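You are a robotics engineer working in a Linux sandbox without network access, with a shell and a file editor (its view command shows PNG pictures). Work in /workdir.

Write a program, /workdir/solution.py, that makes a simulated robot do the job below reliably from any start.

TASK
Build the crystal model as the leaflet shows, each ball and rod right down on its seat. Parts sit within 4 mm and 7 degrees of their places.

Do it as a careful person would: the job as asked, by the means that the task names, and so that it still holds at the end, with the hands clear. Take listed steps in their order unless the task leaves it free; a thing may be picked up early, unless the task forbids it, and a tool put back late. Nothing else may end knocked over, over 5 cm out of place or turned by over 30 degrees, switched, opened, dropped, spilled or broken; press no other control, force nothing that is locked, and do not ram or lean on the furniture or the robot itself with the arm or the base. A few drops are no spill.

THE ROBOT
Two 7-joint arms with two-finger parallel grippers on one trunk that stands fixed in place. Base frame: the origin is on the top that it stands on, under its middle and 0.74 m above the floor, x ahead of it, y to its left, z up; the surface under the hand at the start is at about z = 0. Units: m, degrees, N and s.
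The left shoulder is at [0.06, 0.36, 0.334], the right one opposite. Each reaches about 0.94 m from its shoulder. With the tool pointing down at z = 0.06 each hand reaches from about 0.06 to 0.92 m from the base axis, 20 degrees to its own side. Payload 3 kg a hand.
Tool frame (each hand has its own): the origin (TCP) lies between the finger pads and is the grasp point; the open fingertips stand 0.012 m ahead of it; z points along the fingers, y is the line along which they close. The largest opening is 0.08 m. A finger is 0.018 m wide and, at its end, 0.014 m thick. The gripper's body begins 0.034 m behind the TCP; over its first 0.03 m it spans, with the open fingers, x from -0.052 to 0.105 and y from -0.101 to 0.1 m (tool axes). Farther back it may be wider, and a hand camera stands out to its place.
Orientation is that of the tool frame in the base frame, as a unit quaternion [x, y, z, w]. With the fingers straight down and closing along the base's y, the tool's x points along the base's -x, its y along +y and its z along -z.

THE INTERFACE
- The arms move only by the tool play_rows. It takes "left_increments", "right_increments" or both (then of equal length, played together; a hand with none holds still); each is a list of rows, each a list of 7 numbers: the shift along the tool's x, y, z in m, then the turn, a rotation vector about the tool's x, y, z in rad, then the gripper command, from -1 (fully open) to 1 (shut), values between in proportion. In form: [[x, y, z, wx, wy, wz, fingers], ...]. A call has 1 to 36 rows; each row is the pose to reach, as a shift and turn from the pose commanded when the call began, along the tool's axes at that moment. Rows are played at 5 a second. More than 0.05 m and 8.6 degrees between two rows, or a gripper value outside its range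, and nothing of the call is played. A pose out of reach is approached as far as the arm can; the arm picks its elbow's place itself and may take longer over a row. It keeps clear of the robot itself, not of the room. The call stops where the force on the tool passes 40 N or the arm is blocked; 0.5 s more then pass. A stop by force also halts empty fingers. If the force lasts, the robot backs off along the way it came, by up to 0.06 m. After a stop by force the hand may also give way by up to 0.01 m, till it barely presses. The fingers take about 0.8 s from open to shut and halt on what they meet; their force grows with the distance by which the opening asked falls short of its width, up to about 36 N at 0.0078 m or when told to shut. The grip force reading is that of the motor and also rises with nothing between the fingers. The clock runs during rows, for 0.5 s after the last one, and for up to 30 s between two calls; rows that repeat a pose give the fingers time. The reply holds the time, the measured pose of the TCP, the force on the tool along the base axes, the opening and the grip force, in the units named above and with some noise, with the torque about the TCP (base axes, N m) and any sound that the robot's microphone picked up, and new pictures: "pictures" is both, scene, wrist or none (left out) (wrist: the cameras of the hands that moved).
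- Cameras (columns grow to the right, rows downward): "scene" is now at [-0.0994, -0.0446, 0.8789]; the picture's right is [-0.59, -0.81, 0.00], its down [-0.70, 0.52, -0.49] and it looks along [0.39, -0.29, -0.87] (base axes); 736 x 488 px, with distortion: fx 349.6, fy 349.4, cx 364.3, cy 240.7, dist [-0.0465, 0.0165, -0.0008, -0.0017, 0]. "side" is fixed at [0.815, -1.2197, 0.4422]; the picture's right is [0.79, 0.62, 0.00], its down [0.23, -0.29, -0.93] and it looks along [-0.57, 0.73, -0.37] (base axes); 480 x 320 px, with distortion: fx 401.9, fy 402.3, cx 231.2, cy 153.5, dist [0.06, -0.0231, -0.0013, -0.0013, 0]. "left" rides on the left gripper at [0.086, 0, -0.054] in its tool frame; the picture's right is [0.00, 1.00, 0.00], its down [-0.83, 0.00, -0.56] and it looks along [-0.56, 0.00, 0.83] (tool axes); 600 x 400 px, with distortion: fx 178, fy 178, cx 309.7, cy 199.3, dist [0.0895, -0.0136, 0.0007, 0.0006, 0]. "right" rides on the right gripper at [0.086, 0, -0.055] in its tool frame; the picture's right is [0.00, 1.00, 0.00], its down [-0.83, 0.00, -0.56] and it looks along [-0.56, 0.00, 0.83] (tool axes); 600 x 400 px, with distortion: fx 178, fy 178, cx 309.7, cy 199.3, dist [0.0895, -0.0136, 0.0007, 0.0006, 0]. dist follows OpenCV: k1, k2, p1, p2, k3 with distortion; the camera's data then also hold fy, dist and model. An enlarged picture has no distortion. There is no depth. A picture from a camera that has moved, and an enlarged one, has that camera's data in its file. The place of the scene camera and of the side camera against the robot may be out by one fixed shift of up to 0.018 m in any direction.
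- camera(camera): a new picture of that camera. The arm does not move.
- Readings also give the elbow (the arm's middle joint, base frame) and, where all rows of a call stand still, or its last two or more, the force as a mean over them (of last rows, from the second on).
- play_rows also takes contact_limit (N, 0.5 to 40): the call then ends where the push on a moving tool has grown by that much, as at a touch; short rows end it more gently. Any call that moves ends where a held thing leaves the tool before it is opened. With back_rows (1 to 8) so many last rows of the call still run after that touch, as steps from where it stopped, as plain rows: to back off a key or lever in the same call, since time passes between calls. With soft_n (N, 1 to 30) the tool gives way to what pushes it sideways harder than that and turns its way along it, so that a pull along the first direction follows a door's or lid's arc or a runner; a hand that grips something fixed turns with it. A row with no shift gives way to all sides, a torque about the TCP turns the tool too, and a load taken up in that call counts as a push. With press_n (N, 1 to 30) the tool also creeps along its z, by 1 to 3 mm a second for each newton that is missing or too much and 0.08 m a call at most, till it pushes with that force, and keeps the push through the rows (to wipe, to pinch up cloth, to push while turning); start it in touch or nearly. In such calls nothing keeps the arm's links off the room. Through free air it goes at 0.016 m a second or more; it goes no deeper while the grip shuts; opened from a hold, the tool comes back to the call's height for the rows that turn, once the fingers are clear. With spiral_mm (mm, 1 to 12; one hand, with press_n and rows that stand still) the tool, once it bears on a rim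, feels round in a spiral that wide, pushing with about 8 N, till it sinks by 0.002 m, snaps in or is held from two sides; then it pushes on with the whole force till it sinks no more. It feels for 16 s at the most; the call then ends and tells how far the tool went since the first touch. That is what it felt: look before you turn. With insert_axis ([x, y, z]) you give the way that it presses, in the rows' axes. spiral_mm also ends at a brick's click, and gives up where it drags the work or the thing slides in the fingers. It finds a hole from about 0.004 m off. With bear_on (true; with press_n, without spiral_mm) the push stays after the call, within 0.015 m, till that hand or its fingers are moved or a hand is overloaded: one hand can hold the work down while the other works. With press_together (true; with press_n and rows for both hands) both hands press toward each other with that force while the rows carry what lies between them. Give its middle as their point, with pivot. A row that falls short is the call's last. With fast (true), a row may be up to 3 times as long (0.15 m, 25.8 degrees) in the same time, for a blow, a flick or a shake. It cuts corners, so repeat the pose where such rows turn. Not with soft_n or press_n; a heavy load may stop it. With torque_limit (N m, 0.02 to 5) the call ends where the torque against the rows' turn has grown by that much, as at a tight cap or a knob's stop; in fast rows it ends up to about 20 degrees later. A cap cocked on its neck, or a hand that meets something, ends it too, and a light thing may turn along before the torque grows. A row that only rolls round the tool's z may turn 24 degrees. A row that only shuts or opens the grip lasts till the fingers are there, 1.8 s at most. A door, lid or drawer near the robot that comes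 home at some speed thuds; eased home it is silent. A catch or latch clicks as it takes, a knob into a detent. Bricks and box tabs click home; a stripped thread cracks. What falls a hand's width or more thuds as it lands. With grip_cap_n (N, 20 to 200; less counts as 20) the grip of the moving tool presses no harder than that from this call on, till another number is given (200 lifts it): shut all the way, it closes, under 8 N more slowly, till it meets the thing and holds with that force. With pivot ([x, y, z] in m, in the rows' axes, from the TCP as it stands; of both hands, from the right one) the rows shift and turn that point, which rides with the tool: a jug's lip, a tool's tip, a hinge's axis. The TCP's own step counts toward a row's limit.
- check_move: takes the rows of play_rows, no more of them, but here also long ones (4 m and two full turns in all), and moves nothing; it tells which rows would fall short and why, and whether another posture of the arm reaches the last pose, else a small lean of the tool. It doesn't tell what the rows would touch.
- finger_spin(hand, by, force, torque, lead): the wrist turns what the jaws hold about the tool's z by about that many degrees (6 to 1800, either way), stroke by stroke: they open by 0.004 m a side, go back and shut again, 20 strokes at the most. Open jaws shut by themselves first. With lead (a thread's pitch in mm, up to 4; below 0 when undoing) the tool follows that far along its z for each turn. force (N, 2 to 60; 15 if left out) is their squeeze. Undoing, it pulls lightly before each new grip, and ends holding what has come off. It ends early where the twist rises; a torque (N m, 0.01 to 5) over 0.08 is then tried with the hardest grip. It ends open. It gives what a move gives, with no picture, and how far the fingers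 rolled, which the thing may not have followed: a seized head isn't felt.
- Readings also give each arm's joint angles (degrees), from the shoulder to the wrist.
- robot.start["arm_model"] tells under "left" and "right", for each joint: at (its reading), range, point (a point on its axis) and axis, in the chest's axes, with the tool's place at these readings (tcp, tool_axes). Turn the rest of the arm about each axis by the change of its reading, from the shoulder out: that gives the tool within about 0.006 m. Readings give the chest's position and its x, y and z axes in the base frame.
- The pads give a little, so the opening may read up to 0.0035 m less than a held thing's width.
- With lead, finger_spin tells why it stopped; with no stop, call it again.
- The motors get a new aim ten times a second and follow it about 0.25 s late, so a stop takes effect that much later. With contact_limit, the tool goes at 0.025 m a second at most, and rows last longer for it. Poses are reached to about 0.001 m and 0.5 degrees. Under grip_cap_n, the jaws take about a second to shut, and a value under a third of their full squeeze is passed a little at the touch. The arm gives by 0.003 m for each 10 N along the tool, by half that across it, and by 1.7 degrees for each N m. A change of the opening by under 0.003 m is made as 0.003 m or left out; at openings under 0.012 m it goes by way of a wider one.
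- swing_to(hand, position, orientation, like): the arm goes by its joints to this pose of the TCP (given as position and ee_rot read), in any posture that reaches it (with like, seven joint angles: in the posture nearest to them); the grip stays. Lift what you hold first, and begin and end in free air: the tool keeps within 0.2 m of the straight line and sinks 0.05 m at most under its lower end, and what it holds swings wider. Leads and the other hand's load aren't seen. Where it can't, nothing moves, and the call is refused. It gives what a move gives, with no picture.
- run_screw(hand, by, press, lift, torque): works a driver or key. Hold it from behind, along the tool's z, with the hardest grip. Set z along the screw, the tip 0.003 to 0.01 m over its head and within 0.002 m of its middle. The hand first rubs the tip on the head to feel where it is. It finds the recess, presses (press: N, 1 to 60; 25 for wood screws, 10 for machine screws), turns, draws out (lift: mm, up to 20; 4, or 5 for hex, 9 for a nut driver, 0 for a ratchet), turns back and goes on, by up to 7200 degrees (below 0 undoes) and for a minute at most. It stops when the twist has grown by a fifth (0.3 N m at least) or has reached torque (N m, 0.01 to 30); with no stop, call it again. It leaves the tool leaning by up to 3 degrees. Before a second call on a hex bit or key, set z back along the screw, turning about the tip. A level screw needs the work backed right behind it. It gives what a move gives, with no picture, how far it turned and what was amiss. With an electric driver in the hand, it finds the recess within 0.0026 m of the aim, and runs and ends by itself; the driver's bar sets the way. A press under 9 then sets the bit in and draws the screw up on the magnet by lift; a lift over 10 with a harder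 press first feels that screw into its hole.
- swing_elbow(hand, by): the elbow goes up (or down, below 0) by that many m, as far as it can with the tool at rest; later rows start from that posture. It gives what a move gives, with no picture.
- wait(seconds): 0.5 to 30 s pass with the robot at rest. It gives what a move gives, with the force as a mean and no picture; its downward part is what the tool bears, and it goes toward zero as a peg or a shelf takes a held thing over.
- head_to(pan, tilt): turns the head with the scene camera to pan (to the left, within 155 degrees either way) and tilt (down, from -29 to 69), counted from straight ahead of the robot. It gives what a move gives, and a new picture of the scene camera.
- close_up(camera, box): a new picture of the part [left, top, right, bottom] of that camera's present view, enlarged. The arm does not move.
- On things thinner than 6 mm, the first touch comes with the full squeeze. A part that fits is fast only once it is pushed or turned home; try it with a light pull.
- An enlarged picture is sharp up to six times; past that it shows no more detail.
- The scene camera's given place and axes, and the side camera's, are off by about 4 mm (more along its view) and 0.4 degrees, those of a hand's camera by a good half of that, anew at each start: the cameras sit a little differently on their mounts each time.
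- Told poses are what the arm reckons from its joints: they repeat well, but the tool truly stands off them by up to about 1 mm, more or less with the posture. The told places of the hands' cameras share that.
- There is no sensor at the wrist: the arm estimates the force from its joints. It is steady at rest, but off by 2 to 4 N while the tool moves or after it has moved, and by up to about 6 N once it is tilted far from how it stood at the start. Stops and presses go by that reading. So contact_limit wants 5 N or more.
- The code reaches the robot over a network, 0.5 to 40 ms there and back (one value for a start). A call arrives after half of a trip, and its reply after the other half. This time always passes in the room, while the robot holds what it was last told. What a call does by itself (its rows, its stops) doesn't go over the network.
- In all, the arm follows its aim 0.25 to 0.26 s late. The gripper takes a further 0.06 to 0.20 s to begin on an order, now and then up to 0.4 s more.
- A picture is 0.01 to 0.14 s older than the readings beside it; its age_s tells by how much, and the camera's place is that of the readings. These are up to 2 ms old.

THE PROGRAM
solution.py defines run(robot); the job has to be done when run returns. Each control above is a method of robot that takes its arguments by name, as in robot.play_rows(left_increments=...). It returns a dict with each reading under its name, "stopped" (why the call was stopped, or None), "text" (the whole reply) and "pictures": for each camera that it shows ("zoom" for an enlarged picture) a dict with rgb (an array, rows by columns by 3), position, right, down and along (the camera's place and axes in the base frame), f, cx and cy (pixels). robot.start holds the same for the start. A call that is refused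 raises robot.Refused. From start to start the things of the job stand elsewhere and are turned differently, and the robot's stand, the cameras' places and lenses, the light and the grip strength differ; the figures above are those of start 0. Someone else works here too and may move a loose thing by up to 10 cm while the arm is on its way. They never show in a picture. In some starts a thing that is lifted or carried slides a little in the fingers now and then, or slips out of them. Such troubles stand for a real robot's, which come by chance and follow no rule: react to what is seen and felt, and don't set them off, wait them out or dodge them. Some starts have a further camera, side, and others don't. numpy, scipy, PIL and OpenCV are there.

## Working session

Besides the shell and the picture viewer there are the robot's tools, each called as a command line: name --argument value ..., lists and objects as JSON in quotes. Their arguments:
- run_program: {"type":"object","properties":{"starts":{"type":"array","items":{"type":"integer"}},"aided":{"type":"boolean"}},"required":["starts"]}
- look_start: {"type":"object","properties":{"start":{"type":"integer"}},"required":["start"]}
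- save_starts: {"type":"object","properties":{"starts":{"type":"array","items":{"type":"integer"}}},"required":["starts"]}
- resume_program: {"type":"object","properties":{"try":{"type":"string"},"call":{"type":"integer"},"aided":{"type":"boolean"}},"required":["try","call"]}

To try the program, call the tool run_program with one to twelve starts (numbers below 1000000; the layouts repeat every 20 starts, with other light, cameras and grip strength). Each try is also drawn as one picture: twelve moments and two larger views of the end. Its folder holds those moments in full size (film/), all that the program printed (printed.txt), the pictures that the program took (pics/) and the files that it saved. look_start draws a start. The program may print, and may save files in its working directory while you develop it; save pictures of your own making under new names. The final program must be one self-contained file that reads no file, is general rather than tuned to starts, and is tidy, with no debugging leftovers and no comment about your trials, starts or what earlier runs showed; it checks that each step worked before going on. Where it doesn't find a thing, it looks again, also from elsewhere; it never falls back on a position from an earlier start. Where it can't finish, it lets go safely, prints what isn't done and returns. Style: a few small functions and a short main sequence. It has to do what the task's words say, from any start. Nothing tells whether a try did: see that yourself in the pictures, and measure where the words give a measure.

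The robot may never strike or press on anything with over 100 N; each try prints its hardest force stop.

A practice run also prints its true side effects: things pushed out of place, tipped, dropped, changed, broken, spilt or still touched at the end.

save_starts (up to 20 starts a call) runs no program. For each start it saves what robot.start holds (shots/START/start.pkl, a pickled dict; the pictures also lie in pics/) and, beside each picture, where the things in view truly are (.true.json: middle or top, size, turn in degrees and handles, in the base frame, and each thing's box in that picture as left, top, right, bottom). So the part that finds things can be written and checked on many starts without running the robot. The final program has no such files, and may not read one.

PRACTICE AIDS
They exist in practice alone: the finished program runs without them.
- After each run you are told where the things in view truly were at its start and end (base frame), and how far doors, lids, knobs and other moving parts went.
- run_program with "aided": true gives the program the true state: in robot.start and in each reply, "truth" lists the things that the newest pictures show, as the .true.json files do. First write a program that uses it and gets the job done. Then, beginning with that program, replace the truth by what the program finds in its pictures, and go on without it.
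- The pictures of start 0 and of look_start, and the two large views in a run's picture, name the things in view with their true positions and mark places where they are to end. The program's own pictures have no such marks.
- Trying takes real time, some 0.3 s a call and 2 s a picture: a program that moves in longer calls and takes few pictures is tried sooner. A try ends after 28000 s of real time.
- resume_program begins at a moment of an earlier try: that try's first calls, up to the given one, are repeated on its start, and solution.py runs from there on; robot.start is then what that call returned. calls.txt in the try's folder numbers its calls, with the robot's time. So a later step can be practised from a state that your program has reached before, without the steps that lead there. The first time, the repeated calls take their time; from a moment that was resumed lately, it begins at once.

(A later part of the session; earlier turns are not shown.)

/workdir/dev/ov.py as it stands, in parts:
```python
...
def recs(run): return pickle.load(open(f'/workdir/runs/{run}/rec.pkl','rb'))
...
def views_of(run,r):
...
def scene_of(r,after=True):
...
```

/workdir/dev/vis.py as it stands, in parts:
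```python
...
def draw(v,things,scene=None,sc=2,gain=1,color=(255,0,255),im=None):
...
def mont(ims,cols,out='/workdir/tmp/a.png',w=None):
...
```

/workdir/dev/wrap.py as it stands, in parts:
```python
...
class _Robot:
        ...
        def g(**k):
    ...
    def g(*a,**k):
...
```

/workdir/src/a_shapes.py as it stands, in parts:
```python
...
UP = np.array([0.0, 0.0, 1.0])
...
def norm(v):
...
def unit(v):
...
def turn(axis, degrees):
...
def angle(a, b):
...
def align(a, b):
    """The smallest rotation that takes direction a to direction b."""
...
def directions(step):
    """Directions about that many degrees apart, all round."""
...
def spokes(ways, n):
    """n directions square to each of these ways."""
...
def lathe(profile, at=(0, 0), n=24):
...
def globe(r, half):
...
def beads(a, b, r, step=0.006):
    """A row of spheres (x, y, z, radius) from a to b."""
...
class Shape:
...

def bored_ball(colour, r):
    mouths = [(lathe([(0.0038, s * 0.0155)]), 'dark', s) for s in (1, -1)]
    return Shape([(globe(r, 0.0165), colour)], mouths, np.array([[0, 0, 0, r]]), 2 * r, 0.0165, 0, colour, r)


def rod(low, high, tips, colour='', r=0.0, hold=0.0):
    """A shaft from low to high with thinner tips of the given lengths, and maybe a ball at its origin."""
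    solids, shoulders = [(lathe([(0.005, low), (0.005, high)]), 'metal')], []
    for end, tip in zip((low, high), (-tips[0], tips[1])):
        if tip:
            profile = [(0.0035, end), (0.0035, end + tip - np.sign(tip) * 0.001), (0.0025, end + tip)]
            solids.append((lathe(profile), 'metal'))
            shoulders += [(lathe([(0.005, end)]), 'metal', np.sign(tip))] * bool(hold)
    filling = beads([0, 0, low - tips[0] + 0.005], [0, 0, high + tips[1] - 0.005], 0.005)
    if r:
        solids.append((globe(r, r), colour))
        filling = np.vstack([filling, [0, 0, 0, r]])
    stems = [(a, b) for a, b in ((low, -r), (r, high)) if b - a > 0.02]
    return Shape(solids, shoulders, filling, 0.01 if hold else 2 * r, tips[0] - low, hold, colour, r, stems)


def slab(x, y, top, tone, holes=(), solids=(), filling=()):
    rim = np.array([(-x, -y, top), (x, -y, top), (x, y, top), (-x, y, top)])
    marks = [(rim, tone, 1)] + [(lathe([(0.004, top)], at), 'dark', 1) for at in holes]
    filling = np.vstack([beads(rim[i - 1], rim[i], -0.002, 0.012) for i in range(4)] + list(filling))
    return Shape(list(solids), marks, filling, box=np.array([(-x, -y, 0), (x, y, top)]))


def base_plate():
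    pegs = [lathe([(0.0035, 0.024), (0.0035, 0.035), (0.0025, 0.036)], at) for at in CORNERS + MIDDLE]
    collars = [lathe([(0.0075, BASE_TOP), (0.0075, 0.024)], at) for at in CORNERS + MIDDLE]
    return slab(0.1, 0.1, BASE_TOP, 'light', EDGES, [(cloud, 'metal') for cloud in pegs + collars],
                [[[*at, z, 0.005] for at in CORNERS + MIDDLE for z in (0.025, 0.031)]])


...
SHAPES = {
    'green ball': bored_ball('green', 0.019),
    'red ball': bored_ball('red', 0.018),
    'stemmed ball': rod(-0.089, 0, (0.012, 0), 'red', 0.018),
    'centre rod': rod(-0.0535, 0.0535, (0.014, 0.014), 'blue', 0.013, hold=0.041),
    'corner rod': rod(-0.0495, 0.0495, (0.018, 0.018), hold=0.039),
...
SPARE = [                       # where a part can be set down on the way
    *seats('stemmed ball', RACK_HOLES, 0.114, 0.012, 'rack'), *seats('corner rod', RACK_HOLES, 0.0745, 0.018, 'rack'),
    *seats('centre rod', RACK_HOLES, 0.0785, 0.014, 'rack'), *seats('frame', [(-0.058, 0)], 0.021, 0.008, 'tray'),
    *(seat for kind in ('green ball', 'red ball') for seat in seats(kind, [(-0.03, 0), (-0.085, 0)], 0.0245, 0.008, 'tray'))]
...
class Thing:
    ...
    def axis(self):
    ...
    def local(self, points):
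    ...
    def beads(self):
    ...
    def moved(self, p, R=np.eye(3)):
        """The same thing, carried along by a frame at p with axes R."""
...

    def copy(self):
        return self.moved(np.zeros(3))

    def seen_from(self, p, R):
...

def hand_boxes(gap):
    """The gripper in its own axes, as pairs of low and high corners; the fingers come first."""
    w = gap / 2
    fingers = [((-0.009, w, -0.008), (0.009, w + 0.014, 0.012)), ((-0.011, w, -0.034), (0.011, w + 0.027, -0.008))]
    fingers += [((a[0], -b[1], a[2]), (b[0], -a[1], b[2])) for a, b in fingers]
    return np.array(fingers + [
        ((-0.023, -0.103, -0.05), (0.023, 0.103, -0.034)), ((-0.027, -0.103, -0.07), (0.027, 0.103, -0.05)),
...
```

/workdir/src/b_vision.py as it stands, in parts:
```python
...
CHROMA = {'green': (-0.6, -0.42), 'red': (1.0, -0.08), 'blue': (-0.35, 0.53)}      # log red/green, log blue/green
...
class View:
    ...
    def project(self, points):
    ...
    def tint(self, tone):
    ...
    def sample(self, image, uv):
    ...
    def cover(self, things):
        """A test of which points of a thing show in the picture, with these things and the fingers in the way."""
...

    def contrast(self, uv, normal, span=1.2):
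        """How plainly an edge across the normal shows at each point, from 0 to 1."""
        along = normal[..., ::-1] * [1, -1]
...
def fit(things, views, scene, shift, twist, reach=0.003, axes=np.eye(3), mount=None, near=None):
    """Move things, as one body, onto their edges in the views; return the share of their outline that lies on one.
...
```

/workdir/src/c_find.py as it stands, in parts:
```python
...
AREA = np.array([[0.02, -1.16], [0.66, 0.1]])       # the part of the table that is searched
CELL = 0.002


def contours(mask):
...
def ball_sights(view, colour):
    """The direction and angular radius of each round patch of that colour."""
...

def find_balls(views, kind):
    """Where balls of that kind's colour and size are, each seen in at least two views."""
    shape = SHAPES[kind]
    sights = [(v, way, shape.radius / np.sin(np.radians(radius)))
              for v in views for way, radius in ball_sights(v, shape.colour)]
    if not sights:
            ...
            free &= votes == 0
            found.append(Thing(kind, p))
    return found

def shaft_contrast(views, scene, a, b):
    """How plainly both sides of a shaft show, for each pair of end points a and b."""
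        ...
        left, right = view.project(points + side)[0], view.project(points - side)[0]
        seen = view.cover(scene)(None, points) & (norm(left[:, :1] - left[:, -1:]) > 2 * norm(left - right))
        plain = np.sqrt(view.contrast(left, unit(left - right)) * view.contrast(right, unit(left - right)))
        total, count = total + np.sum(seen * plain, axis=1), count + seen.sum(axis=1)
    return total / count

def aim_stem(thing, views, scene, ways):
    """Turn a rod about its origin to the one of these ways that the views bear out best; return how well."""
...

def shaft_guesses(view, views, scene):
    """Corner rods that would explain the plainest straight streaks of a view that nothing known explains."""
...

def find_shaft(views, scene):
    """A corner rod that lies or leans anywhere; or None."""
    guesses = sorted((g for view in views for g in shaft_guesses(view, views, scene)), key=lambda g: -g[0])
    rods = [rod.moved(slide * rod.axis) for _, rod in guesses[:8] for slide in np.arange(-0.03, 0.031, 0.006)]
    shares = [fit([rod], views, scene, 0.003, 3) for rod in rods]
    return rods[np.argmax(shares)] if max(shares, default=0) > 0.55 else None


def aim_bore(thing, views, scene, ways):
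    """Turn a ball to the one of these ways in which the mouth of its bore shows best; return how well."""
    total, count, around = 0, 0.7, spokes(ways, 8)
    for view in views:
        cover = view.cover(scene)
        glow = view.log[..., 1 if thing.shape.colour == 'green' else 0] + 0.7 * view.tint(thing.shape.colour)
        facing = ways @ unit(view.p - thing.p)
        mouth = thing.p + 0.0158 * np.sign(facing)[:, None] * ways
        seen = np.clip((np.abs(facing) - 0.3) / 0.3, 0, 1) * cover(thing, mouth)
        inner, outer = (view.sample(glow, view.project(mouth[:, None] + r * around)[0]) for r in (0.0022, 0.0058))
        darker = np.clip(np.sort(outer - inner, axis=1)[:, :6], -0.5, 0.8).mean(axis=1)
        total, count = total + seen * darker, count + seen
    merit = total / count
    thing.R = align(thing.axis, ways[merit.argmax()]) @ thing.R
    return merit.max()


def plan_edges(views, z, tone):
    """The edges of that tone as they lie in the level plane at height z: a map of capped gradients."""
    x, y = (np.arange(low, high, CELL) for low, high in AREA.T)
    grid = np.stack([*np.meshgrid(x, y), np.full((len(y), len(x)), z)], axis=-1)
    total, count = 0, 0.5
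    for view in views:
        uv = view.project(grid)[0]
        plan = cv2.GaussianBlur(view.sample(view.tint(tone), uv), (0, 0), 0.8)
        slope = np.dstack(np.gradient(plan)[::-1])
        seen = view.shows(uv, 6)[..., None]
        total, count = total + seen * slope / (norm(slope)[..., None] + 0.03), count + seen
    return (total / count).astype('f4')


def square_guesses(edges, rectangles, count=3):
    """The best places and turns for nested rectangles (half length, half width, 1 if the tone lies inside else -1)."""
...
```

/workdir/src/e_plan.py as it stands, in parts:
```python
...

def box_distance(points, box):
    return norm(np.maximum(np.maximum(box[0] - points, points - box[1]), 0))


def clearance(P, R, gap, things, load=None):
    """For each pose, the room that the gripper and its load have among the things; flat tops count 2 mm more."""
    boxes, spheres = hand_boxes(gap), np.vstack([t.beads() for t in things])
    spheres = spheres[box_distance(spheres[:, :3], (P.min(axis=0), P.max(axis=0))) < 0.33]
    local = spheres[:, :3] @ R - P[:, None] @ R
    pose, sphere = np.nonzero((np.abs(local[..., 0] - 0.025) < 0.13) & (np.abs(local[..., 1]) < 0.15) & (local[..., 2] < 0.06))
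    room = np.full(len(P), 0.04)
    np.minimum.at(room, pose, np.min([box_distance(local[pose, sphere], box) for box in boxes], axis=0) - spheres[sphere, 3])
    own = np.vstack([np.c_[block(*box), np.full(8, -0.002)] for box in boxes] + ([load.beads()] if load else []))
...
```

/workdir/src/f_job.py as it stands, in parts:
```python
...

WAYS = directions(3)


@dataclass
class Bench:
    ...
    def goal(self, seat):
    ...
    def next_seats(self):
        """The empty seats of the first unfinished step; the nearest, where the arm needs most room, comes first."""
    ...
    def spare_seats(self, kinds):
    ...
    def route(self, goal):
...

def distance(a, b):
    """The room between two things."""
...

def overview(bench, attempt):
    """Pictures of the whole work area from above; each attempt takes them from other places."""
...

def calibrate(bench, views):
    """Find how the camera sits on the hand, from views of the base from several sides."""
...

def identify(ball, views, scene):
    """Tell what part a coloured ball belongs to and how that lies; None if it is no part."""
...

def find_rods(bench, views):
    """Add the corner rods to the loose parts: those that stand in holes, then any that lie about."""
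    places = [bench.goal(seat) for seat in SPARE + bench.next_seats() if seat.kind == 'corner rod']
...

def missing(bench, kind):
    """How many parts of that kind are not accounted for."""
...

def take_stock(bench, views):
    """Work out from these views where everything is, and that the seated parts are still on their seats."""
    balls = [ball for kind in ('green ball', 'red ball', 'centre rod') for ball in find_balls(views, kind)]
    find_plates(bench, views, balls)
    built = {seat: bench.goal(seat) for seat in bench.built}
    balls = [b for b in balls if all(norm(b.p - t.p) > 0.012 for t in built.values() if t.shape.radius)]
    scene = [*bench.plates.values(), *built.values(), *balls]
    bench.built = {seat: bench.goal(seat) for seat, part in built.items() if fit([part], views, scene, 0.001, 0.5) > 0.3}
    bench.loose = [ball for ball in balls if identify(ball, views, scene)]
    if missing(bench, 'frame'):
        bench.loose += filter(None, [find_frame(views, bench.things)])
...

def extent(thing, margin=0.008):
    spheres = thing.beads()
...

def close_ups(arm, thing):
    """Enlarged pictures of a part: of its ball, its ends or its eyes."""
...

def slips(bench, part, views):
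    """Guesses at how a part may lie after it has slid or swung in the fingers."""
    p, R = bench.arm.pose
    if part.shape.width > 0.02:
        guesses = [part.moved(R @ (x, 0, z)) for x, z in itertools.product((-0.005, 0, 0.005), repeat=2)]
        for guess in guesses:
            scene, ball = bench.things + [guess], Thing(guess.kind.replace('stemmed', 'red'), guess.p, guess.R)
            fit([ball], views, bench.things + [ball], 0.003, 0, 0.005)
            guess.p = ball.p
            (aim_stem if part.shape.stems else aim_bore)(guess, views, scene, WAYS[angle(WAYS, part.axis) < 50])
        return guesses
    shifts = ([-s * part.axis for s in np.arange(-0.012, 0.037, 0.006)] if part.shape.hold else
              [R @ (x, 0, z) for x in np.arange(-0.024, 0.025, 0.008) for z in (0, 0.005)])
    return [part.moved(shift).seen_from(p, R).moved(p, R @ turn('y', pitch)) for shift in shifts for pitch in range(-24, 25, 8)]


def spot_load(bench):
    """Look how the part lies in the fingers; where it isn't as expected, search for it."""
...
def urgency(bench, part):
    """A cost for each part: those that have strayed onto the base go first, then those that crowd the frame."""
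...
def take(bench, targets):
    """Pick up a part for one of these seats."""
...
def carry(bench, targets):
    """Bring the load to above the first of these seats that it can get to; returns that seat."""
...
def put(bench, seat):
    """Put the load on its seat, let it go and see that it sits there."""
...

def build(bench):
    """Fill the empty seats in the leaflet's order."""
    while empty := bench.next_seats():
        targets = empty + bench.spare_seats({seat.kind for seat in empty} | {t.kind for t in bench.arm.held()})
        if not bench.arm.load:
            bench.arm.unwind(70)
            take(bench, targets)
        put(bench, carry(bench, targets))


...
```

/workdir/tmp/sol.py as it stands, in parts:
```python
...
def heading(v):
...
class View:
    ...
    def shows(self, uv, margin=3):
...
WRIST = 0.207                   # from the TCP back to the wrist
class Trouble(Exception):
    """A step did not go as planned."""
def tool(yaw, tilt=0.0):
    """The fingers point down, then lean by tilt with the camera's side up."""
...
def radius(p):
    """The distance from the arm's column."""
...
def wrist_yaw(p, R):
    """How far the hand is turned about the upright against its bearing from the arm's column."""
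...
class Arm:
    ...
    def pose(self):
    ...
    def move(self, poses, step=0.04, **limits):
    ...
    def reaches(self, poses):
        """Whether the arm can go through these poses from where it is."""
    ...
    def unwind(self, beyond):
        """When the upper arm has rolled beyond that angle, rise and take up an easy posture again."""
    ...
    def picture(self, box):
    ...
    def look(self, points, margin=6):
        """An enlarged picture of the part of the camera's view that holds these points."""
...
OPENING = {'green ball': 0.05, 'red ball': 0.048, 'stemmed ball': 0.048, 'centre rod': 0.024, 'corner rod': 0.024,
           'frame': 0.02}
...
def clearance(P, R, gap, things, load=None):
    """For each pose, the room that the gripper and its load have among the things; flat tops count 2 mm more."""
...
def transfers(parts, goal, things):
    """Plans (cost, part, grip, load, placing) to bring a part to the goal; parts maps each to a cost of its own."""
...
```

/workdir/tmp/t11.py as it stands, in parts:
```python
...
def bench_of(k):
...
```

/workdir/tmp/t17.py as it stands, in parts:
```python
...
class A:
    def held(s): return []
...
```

View /workdir/tmp/a.png

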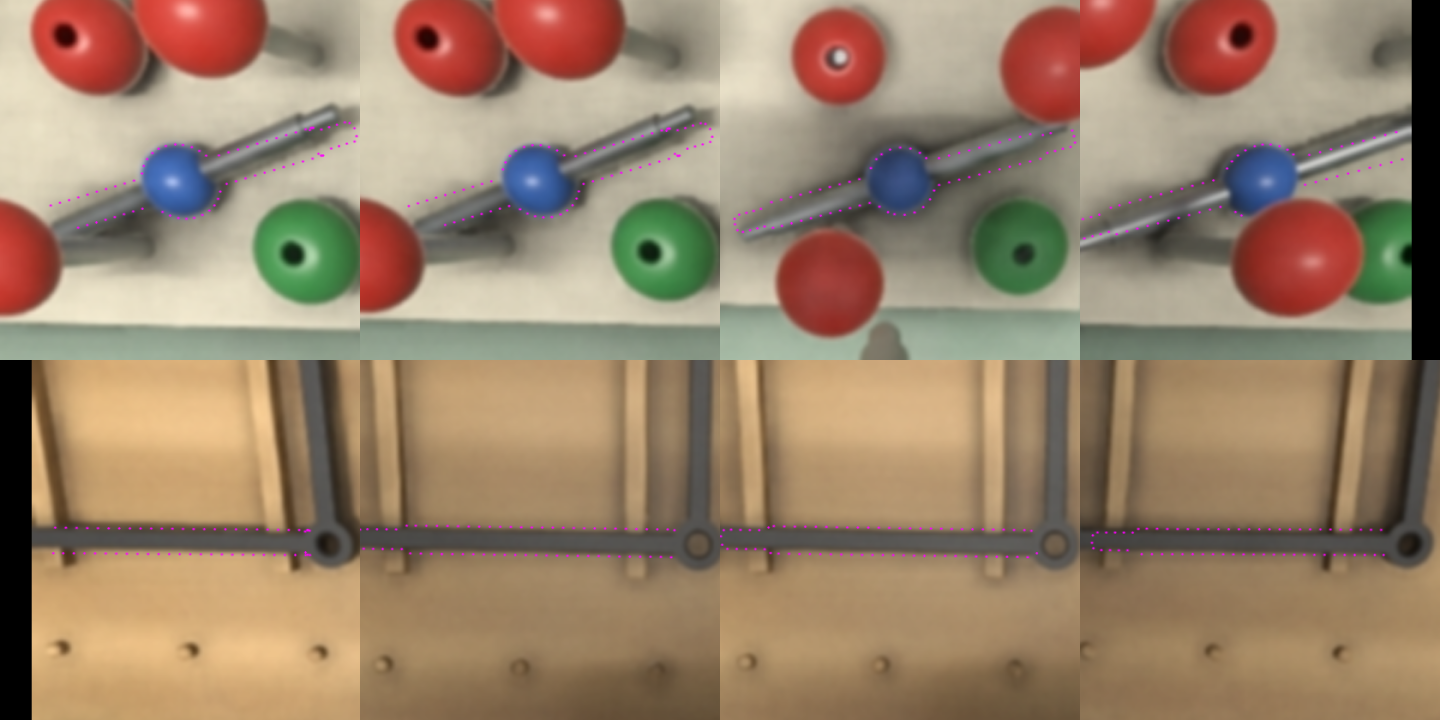

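```bash
cd /workdir; python3 - <<'E'
s=open('src/a_shapes.py').read()
s=s.replace('''def bored_ball(colour, r):
    mouths = [(lathe([(0.0038, s * 0.0155)]), 'dark', s) for s in (1, -1)]
    return Shape([(globe(r, 0.0165), colour)], mouths, np.array([[0, 0, 0, r]]), 2 * r, 0.0165, 0, colour, r)
''','''def ball(colour, r, flat=None):
    """A ball; one that is flat at this distance from its middle has a bore."""
    mouths = [(lathe([(0.0038, s * 0.0155)]), 'dark', s) for s in (1, -1) if flat]
    return Shape([(globe(r, flat or r), colour)], mouths, np.array([[0, 0, 0, r]]), 2 * r, flat or r, 0, colour, r)
''')
s=s.replace('''    'green ball': bored_ball('green', 0.019),
    'red ball': bored_ball('red', 0.018),
''','''    'green': ball('green', 0.019),
    'red': ball('red', 0.018),
    'blue': ball('blue', 0.013),
    'green ball': ball('green', 0.019, 0.0165),
    'red ball': ball('red', 0.018, 0.0165),
''')
s=s.replace("def ball(colour","def ball_shape(colour").replace(": ball('",": ball_shape('").replace("def rod(","def rod_shape(").replace(": rod(",": rod_shape(").replace("def slab(","def slab_shape(").replace(": slab(",": slab_shape(").replace("return slab(","return slab_shape(")
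s=s.replace('''def hand_boxes(gap):''','''def box_distance(points, box):
    return norm(np.maximum(np.maximum(box[0] - points, points - box[1]), 0))


def distance(a, b):
    """The room between two things; below 0 where the first cuts into the second."""
    own, other = a.beads(), b.beads()
    room = np.min(norm(own[:, None, :3] - other[:, :3]) - own[:, 3:] - other[:, 3])
    return room if b.shape.box is None else min(room, np.min(box_distance(b.local(own[:, :3]), b.shape.box) - own[:, 3]))


def hand_boxes(gap):''')
open('src/a_shapes.py','w').write(s)

s=open('src/e_plan.py').read()
s=s.replace('''def box_distance(points, box):
    return norm(np.maximum(np.maximum(box[0] - points, points - box[1]), 0))


''','')
open('src/e_plan.py','w').write(s)

s=open('src/b_vision.py').read()
s=s.replace('''    def contrast(self, uv, normal, span=1.2):
        """How plainly an edge across the normal shows at each point, from 0 to 1."""''','''    def contrast(self, uv, normal, span):
        """How plainly an edge across the normal shows within span of each point, from 0 to 1."""''')
open('src/b_vision.py','w').write(s)

s=open('src/c_find.py').read()
s=s.replace('''def find_balls(views, kind):
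    """Where balls of that kind's colour and size are, each seen in at least two views."""
    shape = SHAPES[kind]
''','''def find_balls(views, colour):
    """Where balls of that colour are, each seen in at least two views."""
    shape = SHAPES[colour]
''').replace("ball_sights(v, shape.colour)]","ball_sights(v, colour)]").replace("found.append(Thing(kind, p))","found.append(Thing(colour, p))")
s=s.replace('''        seen = view.cover(scene)(None, points) & (norm(left[:, :1] - left[:, -1:]) > 2 * norm(left - right))
        plain = np.sqrt(view.contrast(left, unit(left - right)) * view.contrast(right, unit(left - right)))
''','''        width, normal = norm(left - right), unit(left - right)
        seen = view.cover(scene)(None, points) & (norm(left[:, :1] - left[:, -1:]) > 2 * width)
        span = np.maximum(0.12 * width, 1.2)[..., None]
        plain = np.sqrt(view.contrast(left, normal, span) * view.contrast(right, normal, span))
''')
a=s.index('def aim_stem'); b=s.index('def shaft_guesses')
s=s[:a]+'''def aim_stem(part, views, scene, ways):
    """The rod turned about its ball to those of these ways that the views bear out best."""
    scene, guesses = scene + [Thing(part.shape.colour, part.p)], []
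    merit = np.mean([shaft_contrast(views, scene, part.p + low * ways, part.p + high * ways)
                     for low, high in part.shape.stems], axis=0)
    for _ in range(5):
        way = ways[merit.argmax()]
        merit[angle(ways, way) < 5] = -1
        guesses.append(part.turned(align(part.axis, way)))
    return guesses


'''+s[b:]
a=s.index('def find_shaft'); b=s.index('def plan_edges')
s=s[:a]+'''def find_shaft(views, scene):
    """A corner rod that lies or leans anywhere; or None."""
    def free(rod):
        return all(distance(rod, thing) > -0.004 for thing in scene if thing.kind != 'leaflet')

    guesses = sorted((g for view in views for g in shaft_guesses(view, views, scene)), key=lambda g: -g[0])
    rods = [Thing(rod.kind, rod.p + slide * rod.axis, rod.R) for _, rod in guesses for slide in np.arange(-0.04, 0.041, 0.008)]
    shares = {rod: fit([rod], views, scene, 0.004, 3, 0.004) for rod in list(filter(free, rods))[:50]}
    return max((rod for rod in shares if shares[rod] > 0.55 and free(rod)), key=shares.get, default=None)


def aim_bore(part, views, scene, ways):
    """The ball turned to the one of these ways in which the mouth of its bore shows best, and how well it does."""
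    total, count, around, colour = 0, 0.7, spokes(ways, 8), part.shape.colour
    for view in views:
        glow = view.log[..., 1 if colour == 'green' else 0] + 0.7 * view.tint(colour)
        facing = ways @ unit(view.p - part.p)
        mouth = part.p + 0.0158 * np.sign(facing)[:, None] * ways
        seen = np.clip((np.abs(facing) - 0.3) / 0.3, 0, 1) * view.cover(scene + [part])(part, mouth)
        inner, outer = (view.sample(glow, view.project(mouth[:, None] + r * around)[0]) for r in (0.0022, 0.0058))
        darker = np.clip(np.sort(outer - inner, axis=1)[:, :6], -0.5, 0.8).mean(axis=1)
        total, count = total + seen * darker, count + seen
    merit = total / count
    return part.turned(align(part.axis, ways[merit.argmax()])), merit.max()


def identify(ball, views, scene):
    """The part that a coloured ball belongs to, as it lies among the other things of the scene; or None."""
    if fit([ball], views, scene + [ball], 0.003, 0) < 0.3:
        return None
    upright = Thing({'green': 'green ball', 'red': 'red ball', 'blue': 'centre rod'}[ball.kind], ball.p)
    if not upright.shape.stems:
        bored, plain = aim_bore(upright, views, scene, WAYS[WAYS[:, 2] >= 0])
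        if plain > 0.15 or ball.kind == 'green':
            part = upright if angle(bored.axis, UP) < 12 else bored
            fit([part], views, scene + [part], 0.002, 4 * (part is bored))
            return part
        upright.kind = 'stemmed ball'
    tips = ball.p[2] - upright.shape.foot * WAYS[:, 2]
    guesses = aim_stem(upright, views, scene, WAYS[(tips > -0.004) & (tips < 0.065) & (WAYS[:, 2] > -0.3)])
    shares = {guess: fit([guess], views, scene + [guess], 0.002, 4) for guess in guesses}
    if tips[0] > -0.004:
        shares[upright] = fit([upright], views, scene + [upright], 0.002, 0) + 0.08
    return max(shares, key=shares.get)


'''+s[b:]
s=s.replace("CELL = 0.002\n","CELL = 0.002\nWAYS = directions(2)\n")
open('src/c_find.py','w').write(s)

s=open('src/a_shapes.py').read()
s=s.replace('''    def copy(self):
        return self.moved(np.zeros(3))
''','''    def turned(self, R):
        return Thing(self.kind, self.p, R @ self.R)

    def copy(self):
        return self.turned(np.eye(3))
''')
open('src/a_shapes.py','w').write(s)

s=open('src/f_job.py').read()
s=s.replace("WAYS = directions(3)\n\n\n","\n",1)
a=s.index('def distance(a, b)'); b=s.index('def overview'); s=s[:a]+s[b:]
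a=s.index('def identify('); b=s.index('def find_rods'); s=s[:a]+s[b:]
s=s.replace("for kind in ('green ball', 'red ball', 'centre rod') for ball in find_balls(views, kind)]","for colour in CHROMA for ball in find_balls(views, colour)]")
s=s.replace("    bench.loose = [ball for ball in balls if identify(ball, views, scene)]\n","    bench.loose = list(filter(None, (identify(ball, views, [t for t in scene if t is not ball]) for ball in balls)))\n")
a=s.index('def slips('); b=s.index('def spot_load')
s=s[:a]+'''def slips(bench, part, views):
    """Guesses at how a part may lie after it has slid or swung in the fingers."""
    p, R = bench.arm.pose
    if part.shape.width < 0.02:
        shifts = ([-s * part.axis for s in np.arange(-0.012, 0.037, 0.006)] if part.shape.hold else
                  [R @ (x, 0, z) for x in np.arange(-0.024, 0.025, 0.008) for z in (0, 0.005)])
        return [part.moved(shift).seen_from(p, R).moved(p, R @ turn('y', pitch))
                for shift in shifts for pitch in range(-24, 25, 8)]
    ball = Thing(part.shape.colour, part.p)
    fit([ball], views, bench.things + [ball], 0.005, 0, 0.008)
    part, ways = Thing(part.kind, ball.p, part.R), WAYS[angle(WAYS, part.axis) < 50]
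    if part.shape.stems:
        return aim_stem(part, views, bench.things, ways)
    return [aim_bore(part, views, bench.things, ways)[0]] + [part.turned(R @ turn('y', a) @ R.T) for a in range(-45, 46, 10)]


'''+s[b:]
s=s.replace('''def build(bench):
    """Fill the empty seats in the leaflet's order."""
    while empty := bench.next_seats():
        targets = empty + bench.spare_seats({seat.kind for seat in empty} | {t.kind for t in bench.arm.held()})
        if not bench.arm.load:
            bench.arm.unwind(70)
            take(bench, targets)
        put(bench, carry(bench, targets))
''','''def build(bench, regrip):
    """Fill the empty seats in the leaflet's order. A part still held from a failed attempt may be gripped anew."""
    arm = bench.arm
    while empty := bench.next_seats():
        spare = bench.spare_seats({thing.kind for thing in empty + arm.held()})
        targets = spare + empty if arm.load and regrip else empty + spare
        if not arm.load:
            arm.unwind(70)
            take(bench, targets)
        put(bench, carry(bench, targets))
''').replace("            build(bench)\n","            build(bench, regrip=attempt % 2 == 0)\n")
open('src/f_job.py','w').write(s)
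E
V=1 python3 tmp/t17.py 014_start7:2 014_start6:131 014_start11:115 | grep -v find_plates
```

```text
014_start7:2 13.0s built 0->0 missing {} []
     identify:<genexpr>:green [0.86, 0.81, 0.79, 0.79, 0.78, 0.67, 0.62, 0.61]
     identify:<genexpr>:green ball [0.77, 0.77, 0.75, 0.74, 0.7, 0.64, 0.63, 0.59]
     identify:<genexpr>:red [0.69, 0.58, 0.57, 0.52, 0.51, 0.48]
     identify:<genexpr>:stemmed ball [0.75, 0.74, 0.72, 0.71, 0.69, 0.69, 0.65, 0.64, 0.64, 0.61, 0.61, 0.57, 0.56, 0.56]
     identify:<genexpr>:red ball [0.68, 0.61]
     identify:<genexpr>:blue [0.64]
     identify:<genexpr>:centre rod [0.89, 0.51, 0.48, 0.36, 0.34, 0.26]
     find_frame:take_stock:frame [0.86, 0.84]
     find_rods:take_stock:corner rod [0.89, 0.85, 0.84, 0.79]
014_start6:131 10.8s built 9->8 missing {} [('green ball', [382.0, -879.0, 28.0], 40), ('stemmed ball', [331.0, -554.0, 39.0], 66), ('stemmed ball', [343.0, -152.0, 39.0], 80)]
     take_stock:<module>:green ball [0.86, 0.84, 0.8, 0.72]
     take_stock:<module>:red ball [0.51]
     take_stock:<module>:centre rod [0.9]
     take_stock:<module>:stemmed ball [0.72, 0.62, 0.19]
     identify:<genexpr>:green [0.86, 0.86, 0.8, 0.68]
     identify:<genexpr>:green ball [0.86, 0.84, 0.84, 0.67]
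     identify:<genexpr>:red [0.75, 0.66, 0.66]
     identify:<genexpr>:stemmed ball [0.88, 0.87, 0.73, 0.7, 0.66, 0.64, 0.53, 0.52, 0.47, 0.45]
     identify:<genexpr>:red ball [0.76]
     find_frame:take_stock:frame [0.92, 0.92]
     find_rods:take_stock:corner rod [0.92, 0.85, 0.82, 0.75, 0.18, 0.12, 0.09, 0.07, 0.05]
014_start11:115 19.8s built 10->9 missing {'green ball': 1} [('centre rod', [361.0, -541.0, 35.0], 68), ('corner rod', [132.0, -590.0, 7.0], 89)]
     take_stock:<module>:green ball [0.87, 0.84, 0.83, 0.8]
     take_stock:<module>:red ball [0.84]
     take_stock:<module>:centre rod [0.26]
     take_stock:<module>:stemmed ball [0.83, 0.81, 0.77, 0.72]
     identify:<genexpr>:green [0.84, 0.81, 0.74]
     identify:<genexpr>:green ball [0.79, 0.79, 0.75]
     identify:<genexpr>:red [0.64]
     identify:<genexpr>:red ball [0.71]
     identify:<genexpr>:blue [0.7]
     identify:<genexpr>:centre rod [0.64, 0.6, 0.59, 0.58, 0.57]
     find_frame:take_stock:frame [0.91, 0.91]
     find_rods:take_stock:corner rod [0.9, 0.84, 0.77, 0.2, 0.1, 0.09, 0.07, 0.06, 0.05]
     find_shaft:find_rods:corner rod [0.8, 0.78, 0.77, 0.75, 0.75, 0.74, 0.74, 0.73, 0.73, 0.72, 0.72, 0.71, 0.7, 0.68]
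```

```bash
cd /workdir; python3 tmp/t18.py 014_start11:115
```

```text
(no output)
```

View /workdir/tmp/a.png

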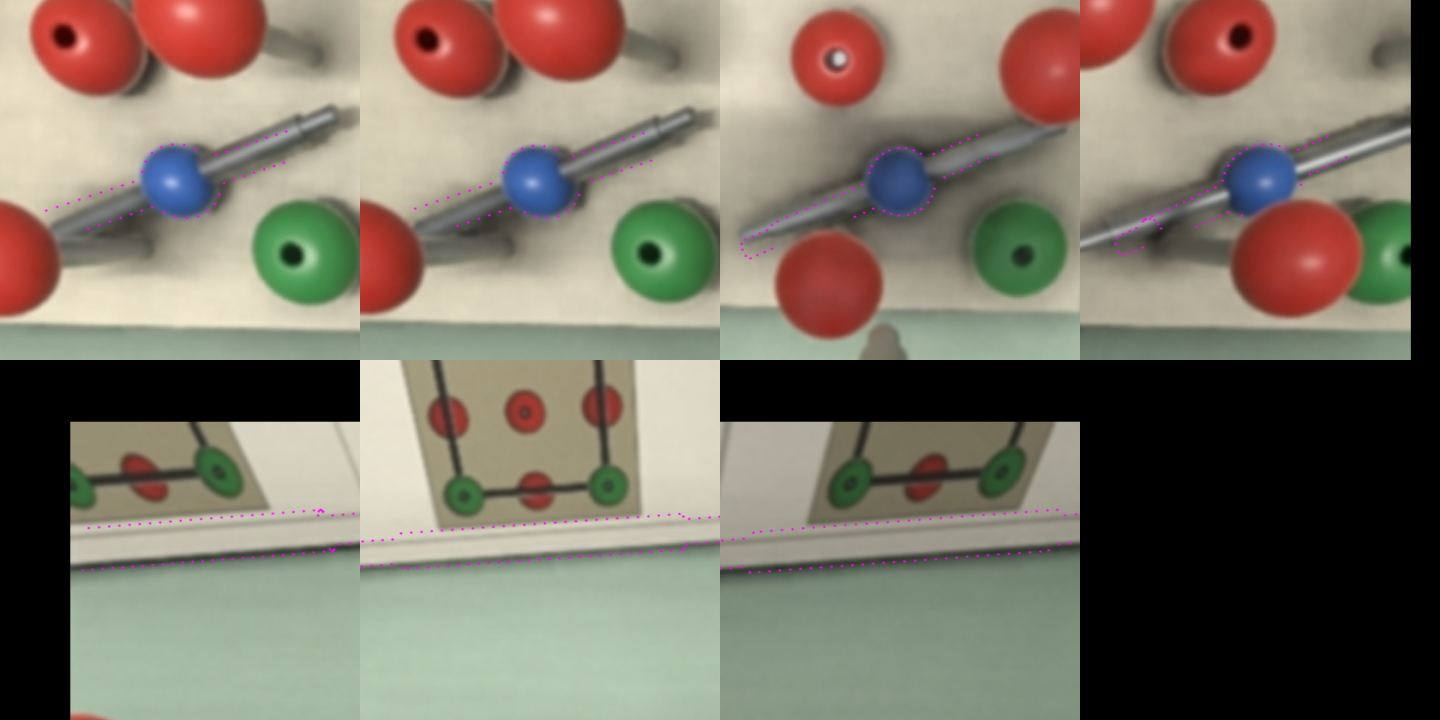

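```bash
cd /workdir; cat > tmp/t19.py <<'E'
import sys; sys.path.insert(0,'dev')
from ov import *
run='014_start11'; r=recs(run)[115]; V=views_of(run,r); old=[t for t in scene_of(r)[1] if t.kind!='centre rod']
b=find_balls(V,'blue')[0]; print(b.p,fit([b],V,old+[b],0.003,0),b.p)
part=Thing('centre rod',b.p); ways=WAYS[WAYS[:,2]>-0.01]
m=[shaft_contrast(V,old+[b],part.p+lo*ways,part.p+hi*ways) for lo,hi in part.shape.stems]; M=np.mean(m,0)
for i in np.argsort(-M)[:8]: print(round(heading(ways[i])),round(angle(ways[i],UP)),M[i].round(2),m[0][i].round(2),m[1][i].round(2))
G=aim_stem(part,V,old,ways); ims=[]
for g in G:
    h=round(heading(g.axis)),round(angle(g.axis,UP)); s=fit([g],V,old+[g],0.002,4); print(h,round(s,2),round(heading(g.axis)),round(angle(g.axis,UP)),g.p)
for v in V:
    uv=v.project(b.p)[0]
    if v.shows(uv,20):
        im=np.pad(draw(v,[G[0]],old+[G[0]],sc=3),((300,300),(300,300),(0,0))); u,w=(uv*3).astype(int)+300; ims.append(im[w-130:w+130,u-240:u+240]); print(v.p)
mont(ims,3)
E
python3 tmp/t19.py
```

```text
[ 0.3608 -0.5421  0.0366] 0.6825396825396824 [ 0.3609 -0.5412  0.0356]
-70 68 0.53 0.63 0.42
-75 89 0.52 0.48 0.57
-70 63 0.52 0.62 0.43
-70 58 0.52 0.59 0.45
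-69 60 0.52 0.61 0.43
104 77 0.51 0.58 0.45
106 83 0.51 0.56 0.46
105 74 0.51 0.56 0.46
(-70, 68) 0.66 -69 68 [ 0.3606 -0.5412  0.0355]
(-75, 89) 0.56 -75 92 [ 0.3608 -0.5413  0.0355]
(-70, 58) 0.63 -71 61 [ 0.361  -0.5413  0.0358]
(104, 77) 0.58 106 80 [ 0.3609 -0.5413  0.0356]
(106, 83) 0.63 106 81 [ 0.3608 -0.5413  0.0355]
[ 0.3685 -0.3491  0.4537]
[ 0.3685 -0.349   0.4537]
[ 0.3073 -0.5485  0.4534]
[ 0.3681 -0.749   0.4529]
[ 0.3681 -0.749   0.4529]
```

View /workdir/tmp/a.png

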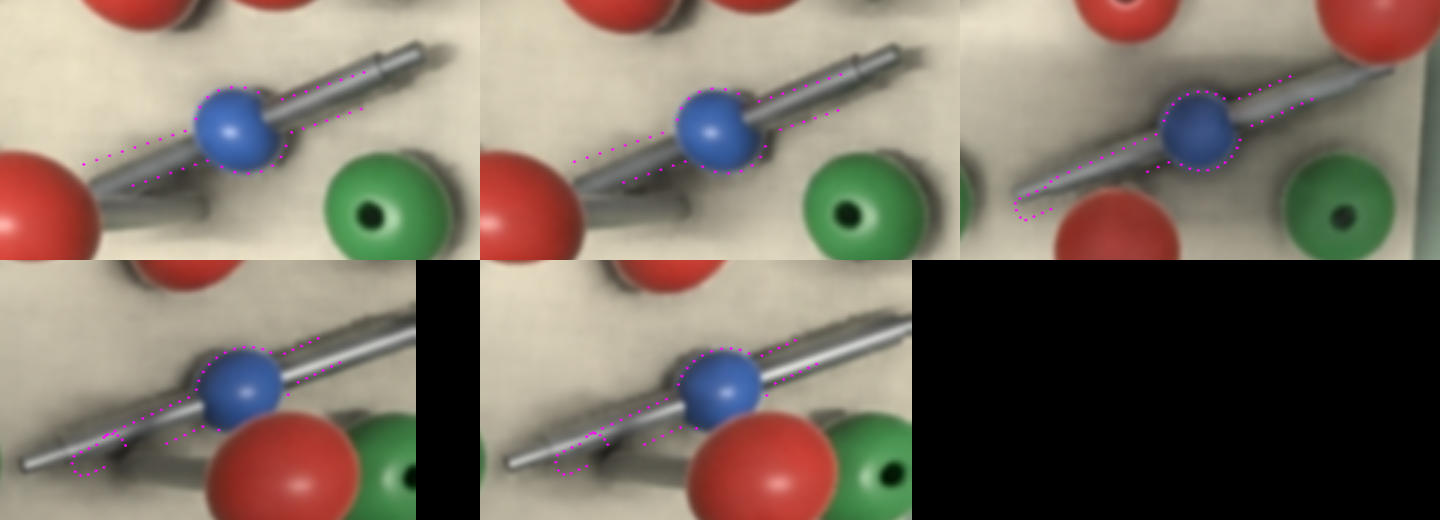

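```bash
cd /workdir; python3 - <<'E'
s=open('src/c_find.py').read()
a=s.index('def shaft_guesses'); b=s.index('def aim_bore')
s=s[:a]+'''def streak_rods(view, views, scene):
    """Corner rods that would explain the plainest straight streaks of a view, each after how well it would."""
    lines = cv2.createLineSegmentDetector().detect(np.uint8(view.root.mean(axis=2) * 16))[0]
    ends = np.zeros((0, 2, 2)) if lines is None else lines.reshape(-1, 2, 2)
    rays = view.rays(ends[norm(ends[:, 0] - ends[:, 1]) > view.f / 30].reshape(-1, 2)).reshape(-1, 2, 3)
    across = unit(np.cross(rays[:, :1], rays[:, 1:])) * 0.005 / view.p[2]
    rays = np.vstack([rays + k * across for k in np.linspace(-1.2, 1.2, 9)])
    rays = rays[np.all(rays[..., 2] < -0.3, axis=1)]
    if not len(rays):
        return

    def reach(ray, z):
        return view.p + ray * (z - view.p[2]) / ray[..., 2:]

    merit = shaft_contrast([view], scene, reach(rays[:, 0], 0.03), reach(rays[:, 1], 0.03))
    heights = np.array(list(itertools.product(np.arange(0.005, 0.16, 0.004), repeat=2)))
    for _ in range(8):
        pair = rays[merit.argmax()]
        merit[angle(rays, pair).max(axis=1) < 2.5] = -1
        a, b = reach(pair[0], heights[:, :1]), reach(pair[1], heights[:, 1:])
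        likely = (np.abs(norm(a - b) - 0.085) < 0.055) & (heights.min(axis=1) < 0.08) & aloft(a, scene) & aloft(b, scene)
        if likely.any():
            plain = shaft_contrast(views, scene, a[likely], b[likely])
            a, b = a[likely][plain.argmax()], b[likely][plain.argmax()]
            yield plain.max(), Thing('corner rod', (a + b) / 2, align(UP, (a - b) * np.sign(a[2] - b[2] + 1e-9)))


def find_shafts(views, scene):
    """What may be corner rods that lie or lean anywhere, each after its share of outline; the likeliest first."""
    def free(rod, others):
        return all(distance(rod, thing) > -0.003 for thing in others)

    found = []
    for _, rod in sorted((g for view in views for g in streak_rods(view, views, scene)), key=lambda g: -g[0]):
        slid = [rod.moved(slide * rod.axis) for slide in np.arange(-0.04, 0.041, 0.008)]
        if len(found) < 7 and free(rod, [other for _, other in found]):
            shares = [(fit([t], views, scene + [t], 0.004, 3, 0.004), t) for t in slid if free(t, scene)]
            found += sorted((pair for pair in shares if free(pair[1], scene)), key=lambda pair: -pair[0])[:1]
    return sorted(found, key=lambda pair: -pair[0])


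'''+s[b:]
s=s.replace('''def shaft_contrast(''','''def aloft(points, scene):
    """Which points lie above the table and the plates."""
    plates = [t for t in scene if t.shape.box is not None]
    return np.all([points[:, 2] > -0.003] + [box_distance(t.local(points + 0.003 * UP), t.shape.box) > 0 for t in plates], axis=0)


def shaft_contrast(''')
s=s.replace('''    tips = ball.p[2] - upright.shape.foot * WAYS[:, 2]
    guesses = aim_stem(upright, views, scene, WAYS[(tips > -0.004) & (tips < 0.065) & (WAYS[:, 2] > -0.3)])
    shares = {guess: fit([guess], views, scene + [guess], 0.002, 4) for guess in guesses}
    if tips[0] > -0.004:
        shares[upright] = fit([upright], views, scene + [upright], 0.002, 0) + 0.08
    return max(shares, key=shares.get)
''','''    tips = ball.p - upright.shape.foot * WAYS
    resting = aloft(tips, scene) & (tips[:, 2] < 0.065) & (WAYS[:, 2] > (-0.3 if ball.kind == 'red' else 0))
    guesses = aim_stem(upright, views, scene, WAYS[resting]) if resting.any() else []
    shares = {guess: fit([guess], views, scene + [guess], 0.002, 4) for guess in guesses}
    if tips[0, 2] > -0.004:
        shares[upright] = fit([upright], views, scene + [upright], 0.002, 0) + 0.08
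    return max(shares, key=shares.get, default=None)
''')
open('src/c_find.py','w').write(s)

s=open('src/f_job.py').read()
a=s.index('def overview'); b=s.index('def calibrate')
s=s[:a]+'''def visit(bench, spots, z):
    """Bring the camera over each of these spots that the arm can reach."""
    arm, R = bench.arm, tool(0, 19)
    for spot in spots if arm.pose[0][1] < np.mean(spots, axis=0)[1] else spots[::-1]:
        way = bench.route((np.r_[spot, z] - R @ arm.eye.p, R))
        if arm.reaches(way):
            arm.move(way)
            yield spot


def overview(bench, attempt):
    """Pictures of the whole work area from above; each attempt takes them from other places."""
    spots = np.array([(0.31, -0.95), (0.37, -0.75), (0.31, -0.55), (0.37, -0.35), (0.31, -0.13)])
    spots += ((0, 0), (0.06, 0.06), (0.02, -0.06), (0.14, 0))[attempt % 4]
    views = [bench.arm.picture(box) for _ in visit(bench, spots, 0.45) for box in ((170, 0, 430, 173), (170, 75, 430, 248))]
    if len(views) < 6:
        raise Trouble('the arm could not look over the table')
    return views


def second_look(bench, part):
    """A part that isn't upright, as enlarged pictures from three sides show it; or None."""
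    spots = np.array([(0.02, -0.1), (0.14, 0), (0.02, 0.1)]) + (max(part.p[0], 0.2), part.p[1])
    views = [bench.arm.look(extent(part, 0.025)) for _ in visit(bench, spots, 0.4)]
    others = [t for t in bench.things if t is not part]
    if len(views) < 2:
        return part
    if part.shape.radius:
        return identify(Thing(part.shape.colour, part.p), views, others)
    return next((rod for share, rod in find_shafts(views, others) if share > 0.65), None)


'''+s[b:]
a=s.index('def find_rods'); b=s.index('def missing')
s=s[:a]+'''def standing_rods(bench, views):
    """The corner rods that stand in the rack or on a seat that still counts as empty."""
    places = [bench.goal(seat) for seat in SPARE + bench.next_seats() if seat.kind == 'corner rod']
    rods = [rod for rod in places if all(distance(rod, t) > 0 for t in bench.loose)]
    return [rod for rod in rods if fit([rod], views, bench.things + [rod], (0.001, 0.001, 0.0005), 0, 0.002) > 0.5]


'''+s[b:]
s=s.replace("    find_rods(bench, views)\n","    bench.loose += standing_rods(bench, views)\n")
s=s.replace('''    take_stock(bench, views)
''','''    take_stock(bench, views)
    bench.loose = list(filter(None, [second_look(bench, t) if t.shape.radius and t.axis[2] < 0.9999 else t for t in bench.loose]))
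    for _, rod in find_shafts(views, bench.things)[:4] if missing(bench, 'corner rod') > 0 else ():
        if missing(bench, 'corner rod') > 0:
            bench.loose += filter(None, [second_look(bench, rod)])
''')
a=s.index('def extent'); b=s.index('def close_ups'); ext=s[a:b]; s=s[:a]+s[b:]
open('src/f_job.py','w').write(s)
t=open('src/a_shapes.py').read(); t=t.replace('def box_distance(',ext+'def box_distance('); open('src/a_shapes.py','w').write(t)
E
python3 tmp/t17.py 014_start11:115 014_start6:131 014_start6:52
cat > tmp/t20.py <<'E'
# offline planning of the whole job on cached scenes
import sys; sys.path.insert(0,'tmp')
from t11 import *
def desc(p,R): return f'r{radius(p):.2f} y{wrist_yaw(p,R):.0f} w{radius(p-WRIST*R[:,2]):.3f}'
for k in map(int,sys.argv[1:]):
    b=bench_of(k); t0=time.time(); line=[]
    while empty:=b.next_seats():
        for n,seat in enumerate(empty):
            parts={t:urgency(b,t) for t in b.loose if t.kind==seat.kind}; P=transfers(parts,b.goal(seat),b.things)
            if P: break
        else: line.append(f'NONE {seat.kind}'); b.built[seat]=b.goal(seat); continue
        c,part,g,ld,pl=P[0]; c-=parts[part]; b.loose.remove(part)
        cl=[clearance(p[None],R[None],OPENING[seat.kind],b.things)[0]*1e3 for p,R in (g,pl)]
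        if c>5 or n or os.environ.get('V'): line.append(f'{len(b.built)} {seat.kind}{"*"*n} c={c:.1f} tilt{np.degrees(np.arctan2(ld.axis[0],-ld.axis[2])):.0f} roll{np.degrees(np.arcsin(ld.axis[1])):.0f} [{desc(*g)}] [{desc(*pl)}] room {cl[0]:.0f},{cl[1]:.0f}')
        b.built[seat]=b.goal(seat)
    print(k,f'{time.time()-t0:.0f}s','\n     '.join(line),flush=True)
E
sed -i '1a import os' tmp/t20.py; V=1 python3 tmp/t20.py 7
```

```text
014_start11:115 10.0s built 10->9 missing {'green ball': 1, 'corner rod': 1} [('centre rod', [361.0, -541.0, 36.0], 86)]
014_start6:131 10.2s built 9->8 missing {} [('green ball', [382.0, -879.0, 28.0], 40), ('stemmed ball', [331.0, -554.0, 39.0], 66), ('stemmed ball', [343.0, -152.0, 39.0], 80)]
014_start6:52 9.9s built 7->7 missing {} [('green ball', [382.0, -879.0, 28.0], 40), ('stemmed ball', [344.0, -153.0, 42.0], 78)]
7 26s 0 green ball c=3.5 tilt48 roll0 [r0.52 y173 w0.367] [r0.22 y-14 w0.368] room 8,11
     1 green ball c=3.5 tilt30 roll0 [r0.60 y-79 w0.630] [r0.30 y31 w0.392] room 6,13
     2 red ball c=1.6 tilt-0 roll0 [r0.64 y94 w0.644] [r0.31 y53 w0.306] room 7,11
     3 green ball c=0.6 tilt6 roll0 [r0.56 y37 w0.580] [r0.34 y37 w0.362] room 14,13
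     4 green ball c=0.4 tilt-0 roll0 [r0.69 y36 w0.686] [r0.40 y36 w0.402] room 12,11
     5 centre rod c=0.0 tilt-0 roll0 [r0.32 y46 w0.325] [r0.31 y43 w0.306] room 14,40
     6 stemmed ball c=0.6 tilt12 roll0 [r0.41 y31 w0.449] [r0.25 y11 w0.291] room 22,10
     7 stemmed ball c=0.0 tilt12 roll0 [r0.38 y59 w0.402] [r0.28 y60 w0.301] room 15,17
     8 stemmed ball c=0.1 tilt6 roll0 [r0.37 y28 w0.394] [r0.35 y3 w0.368] room 25,16
     9 stemmed ball c=0.0 tilt-0 roll0 [r0.39 y48 w0.391] [r0.37 y57 w0.368] room 28,19
     10 corner rod c=0.6 tilt24 roll0 [r0.26 y-8 w0.339] [r0.21 y-4 w0.297] room 14,21
     11 corner rod c=0.1 tilt12 roll0 [r0.31 y46 w0.338] [r0.30 y42 w0.330] room 36,14
     12 corner rod c=0.0 tilt6 roll0 [r0.28 y26 w0.298] [r0.34 y27 w0.364] room 26,32
     13 corner rod c=0.0 tilt12 roll0 [r0.26 y29 w0.299] [r0.40 y26 w0.442] room 40,33
     14 frame c=0.9 tilt8 roll0 [r0.57 y-37 w0.595] [r0.28 y18 w0.306] room 12,26
     15 green ball c=0.9 tilt24 roll0 [r0.60 y-27 w0.681] [r0.21 y-24 w0.293] room 13,12
     16 green ball c=0.6 tilt6 roll0 [r0.57 y29 w0.587] [r0.30 y12 w0.318] room 14,14
     17 red ball c=0.3 tilt-0 roll0 [r0.64 y-3 w0.640] [r0.31 y33 w0.306] room 12,19
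     18 green ball c=0.6 tilt-0 roll0 [r0.68 y-20 w0.679] [r0.34 y-33 w0.344] room 16,14
     19 green ball c=0.9 tilt12 roll0 [r0.72 y123 w0.698] [r0.40 y86 w0.407] room 14,15
```

```bash
cd /workdir; export OMP_NUM_THREADS=1 OPENBLAS_NUM_THREADS=1; (python3 tmp/t20.py 0 1 2 3 4 5 6 8 9 > tmp/p0.txt 2>&1 & sleep 2; python3 tmp/t20.py 10 11 12 13 14 15 16 17 18 19 > tmp/p1.txt 2>&1; wait); cat tmp/p0.txt tmp/p1.txt
```

```text
0 21s 
1 23s 
2 24s 
3 21s 
4 22s 
5 21s 
6 24s 
8 29s 
9 34s 
10 24s 
11 25s 
12 28s 9 stemmed ball c=6.8 tilt31 roll16 [r0.38 y75 w0.359] [r0.41 y50 w0.523] room 5,40
13 24s 
14 24s 
15 21s 
16 24s NONE green ball
17 35s 
18 33s 
19 25s 
```

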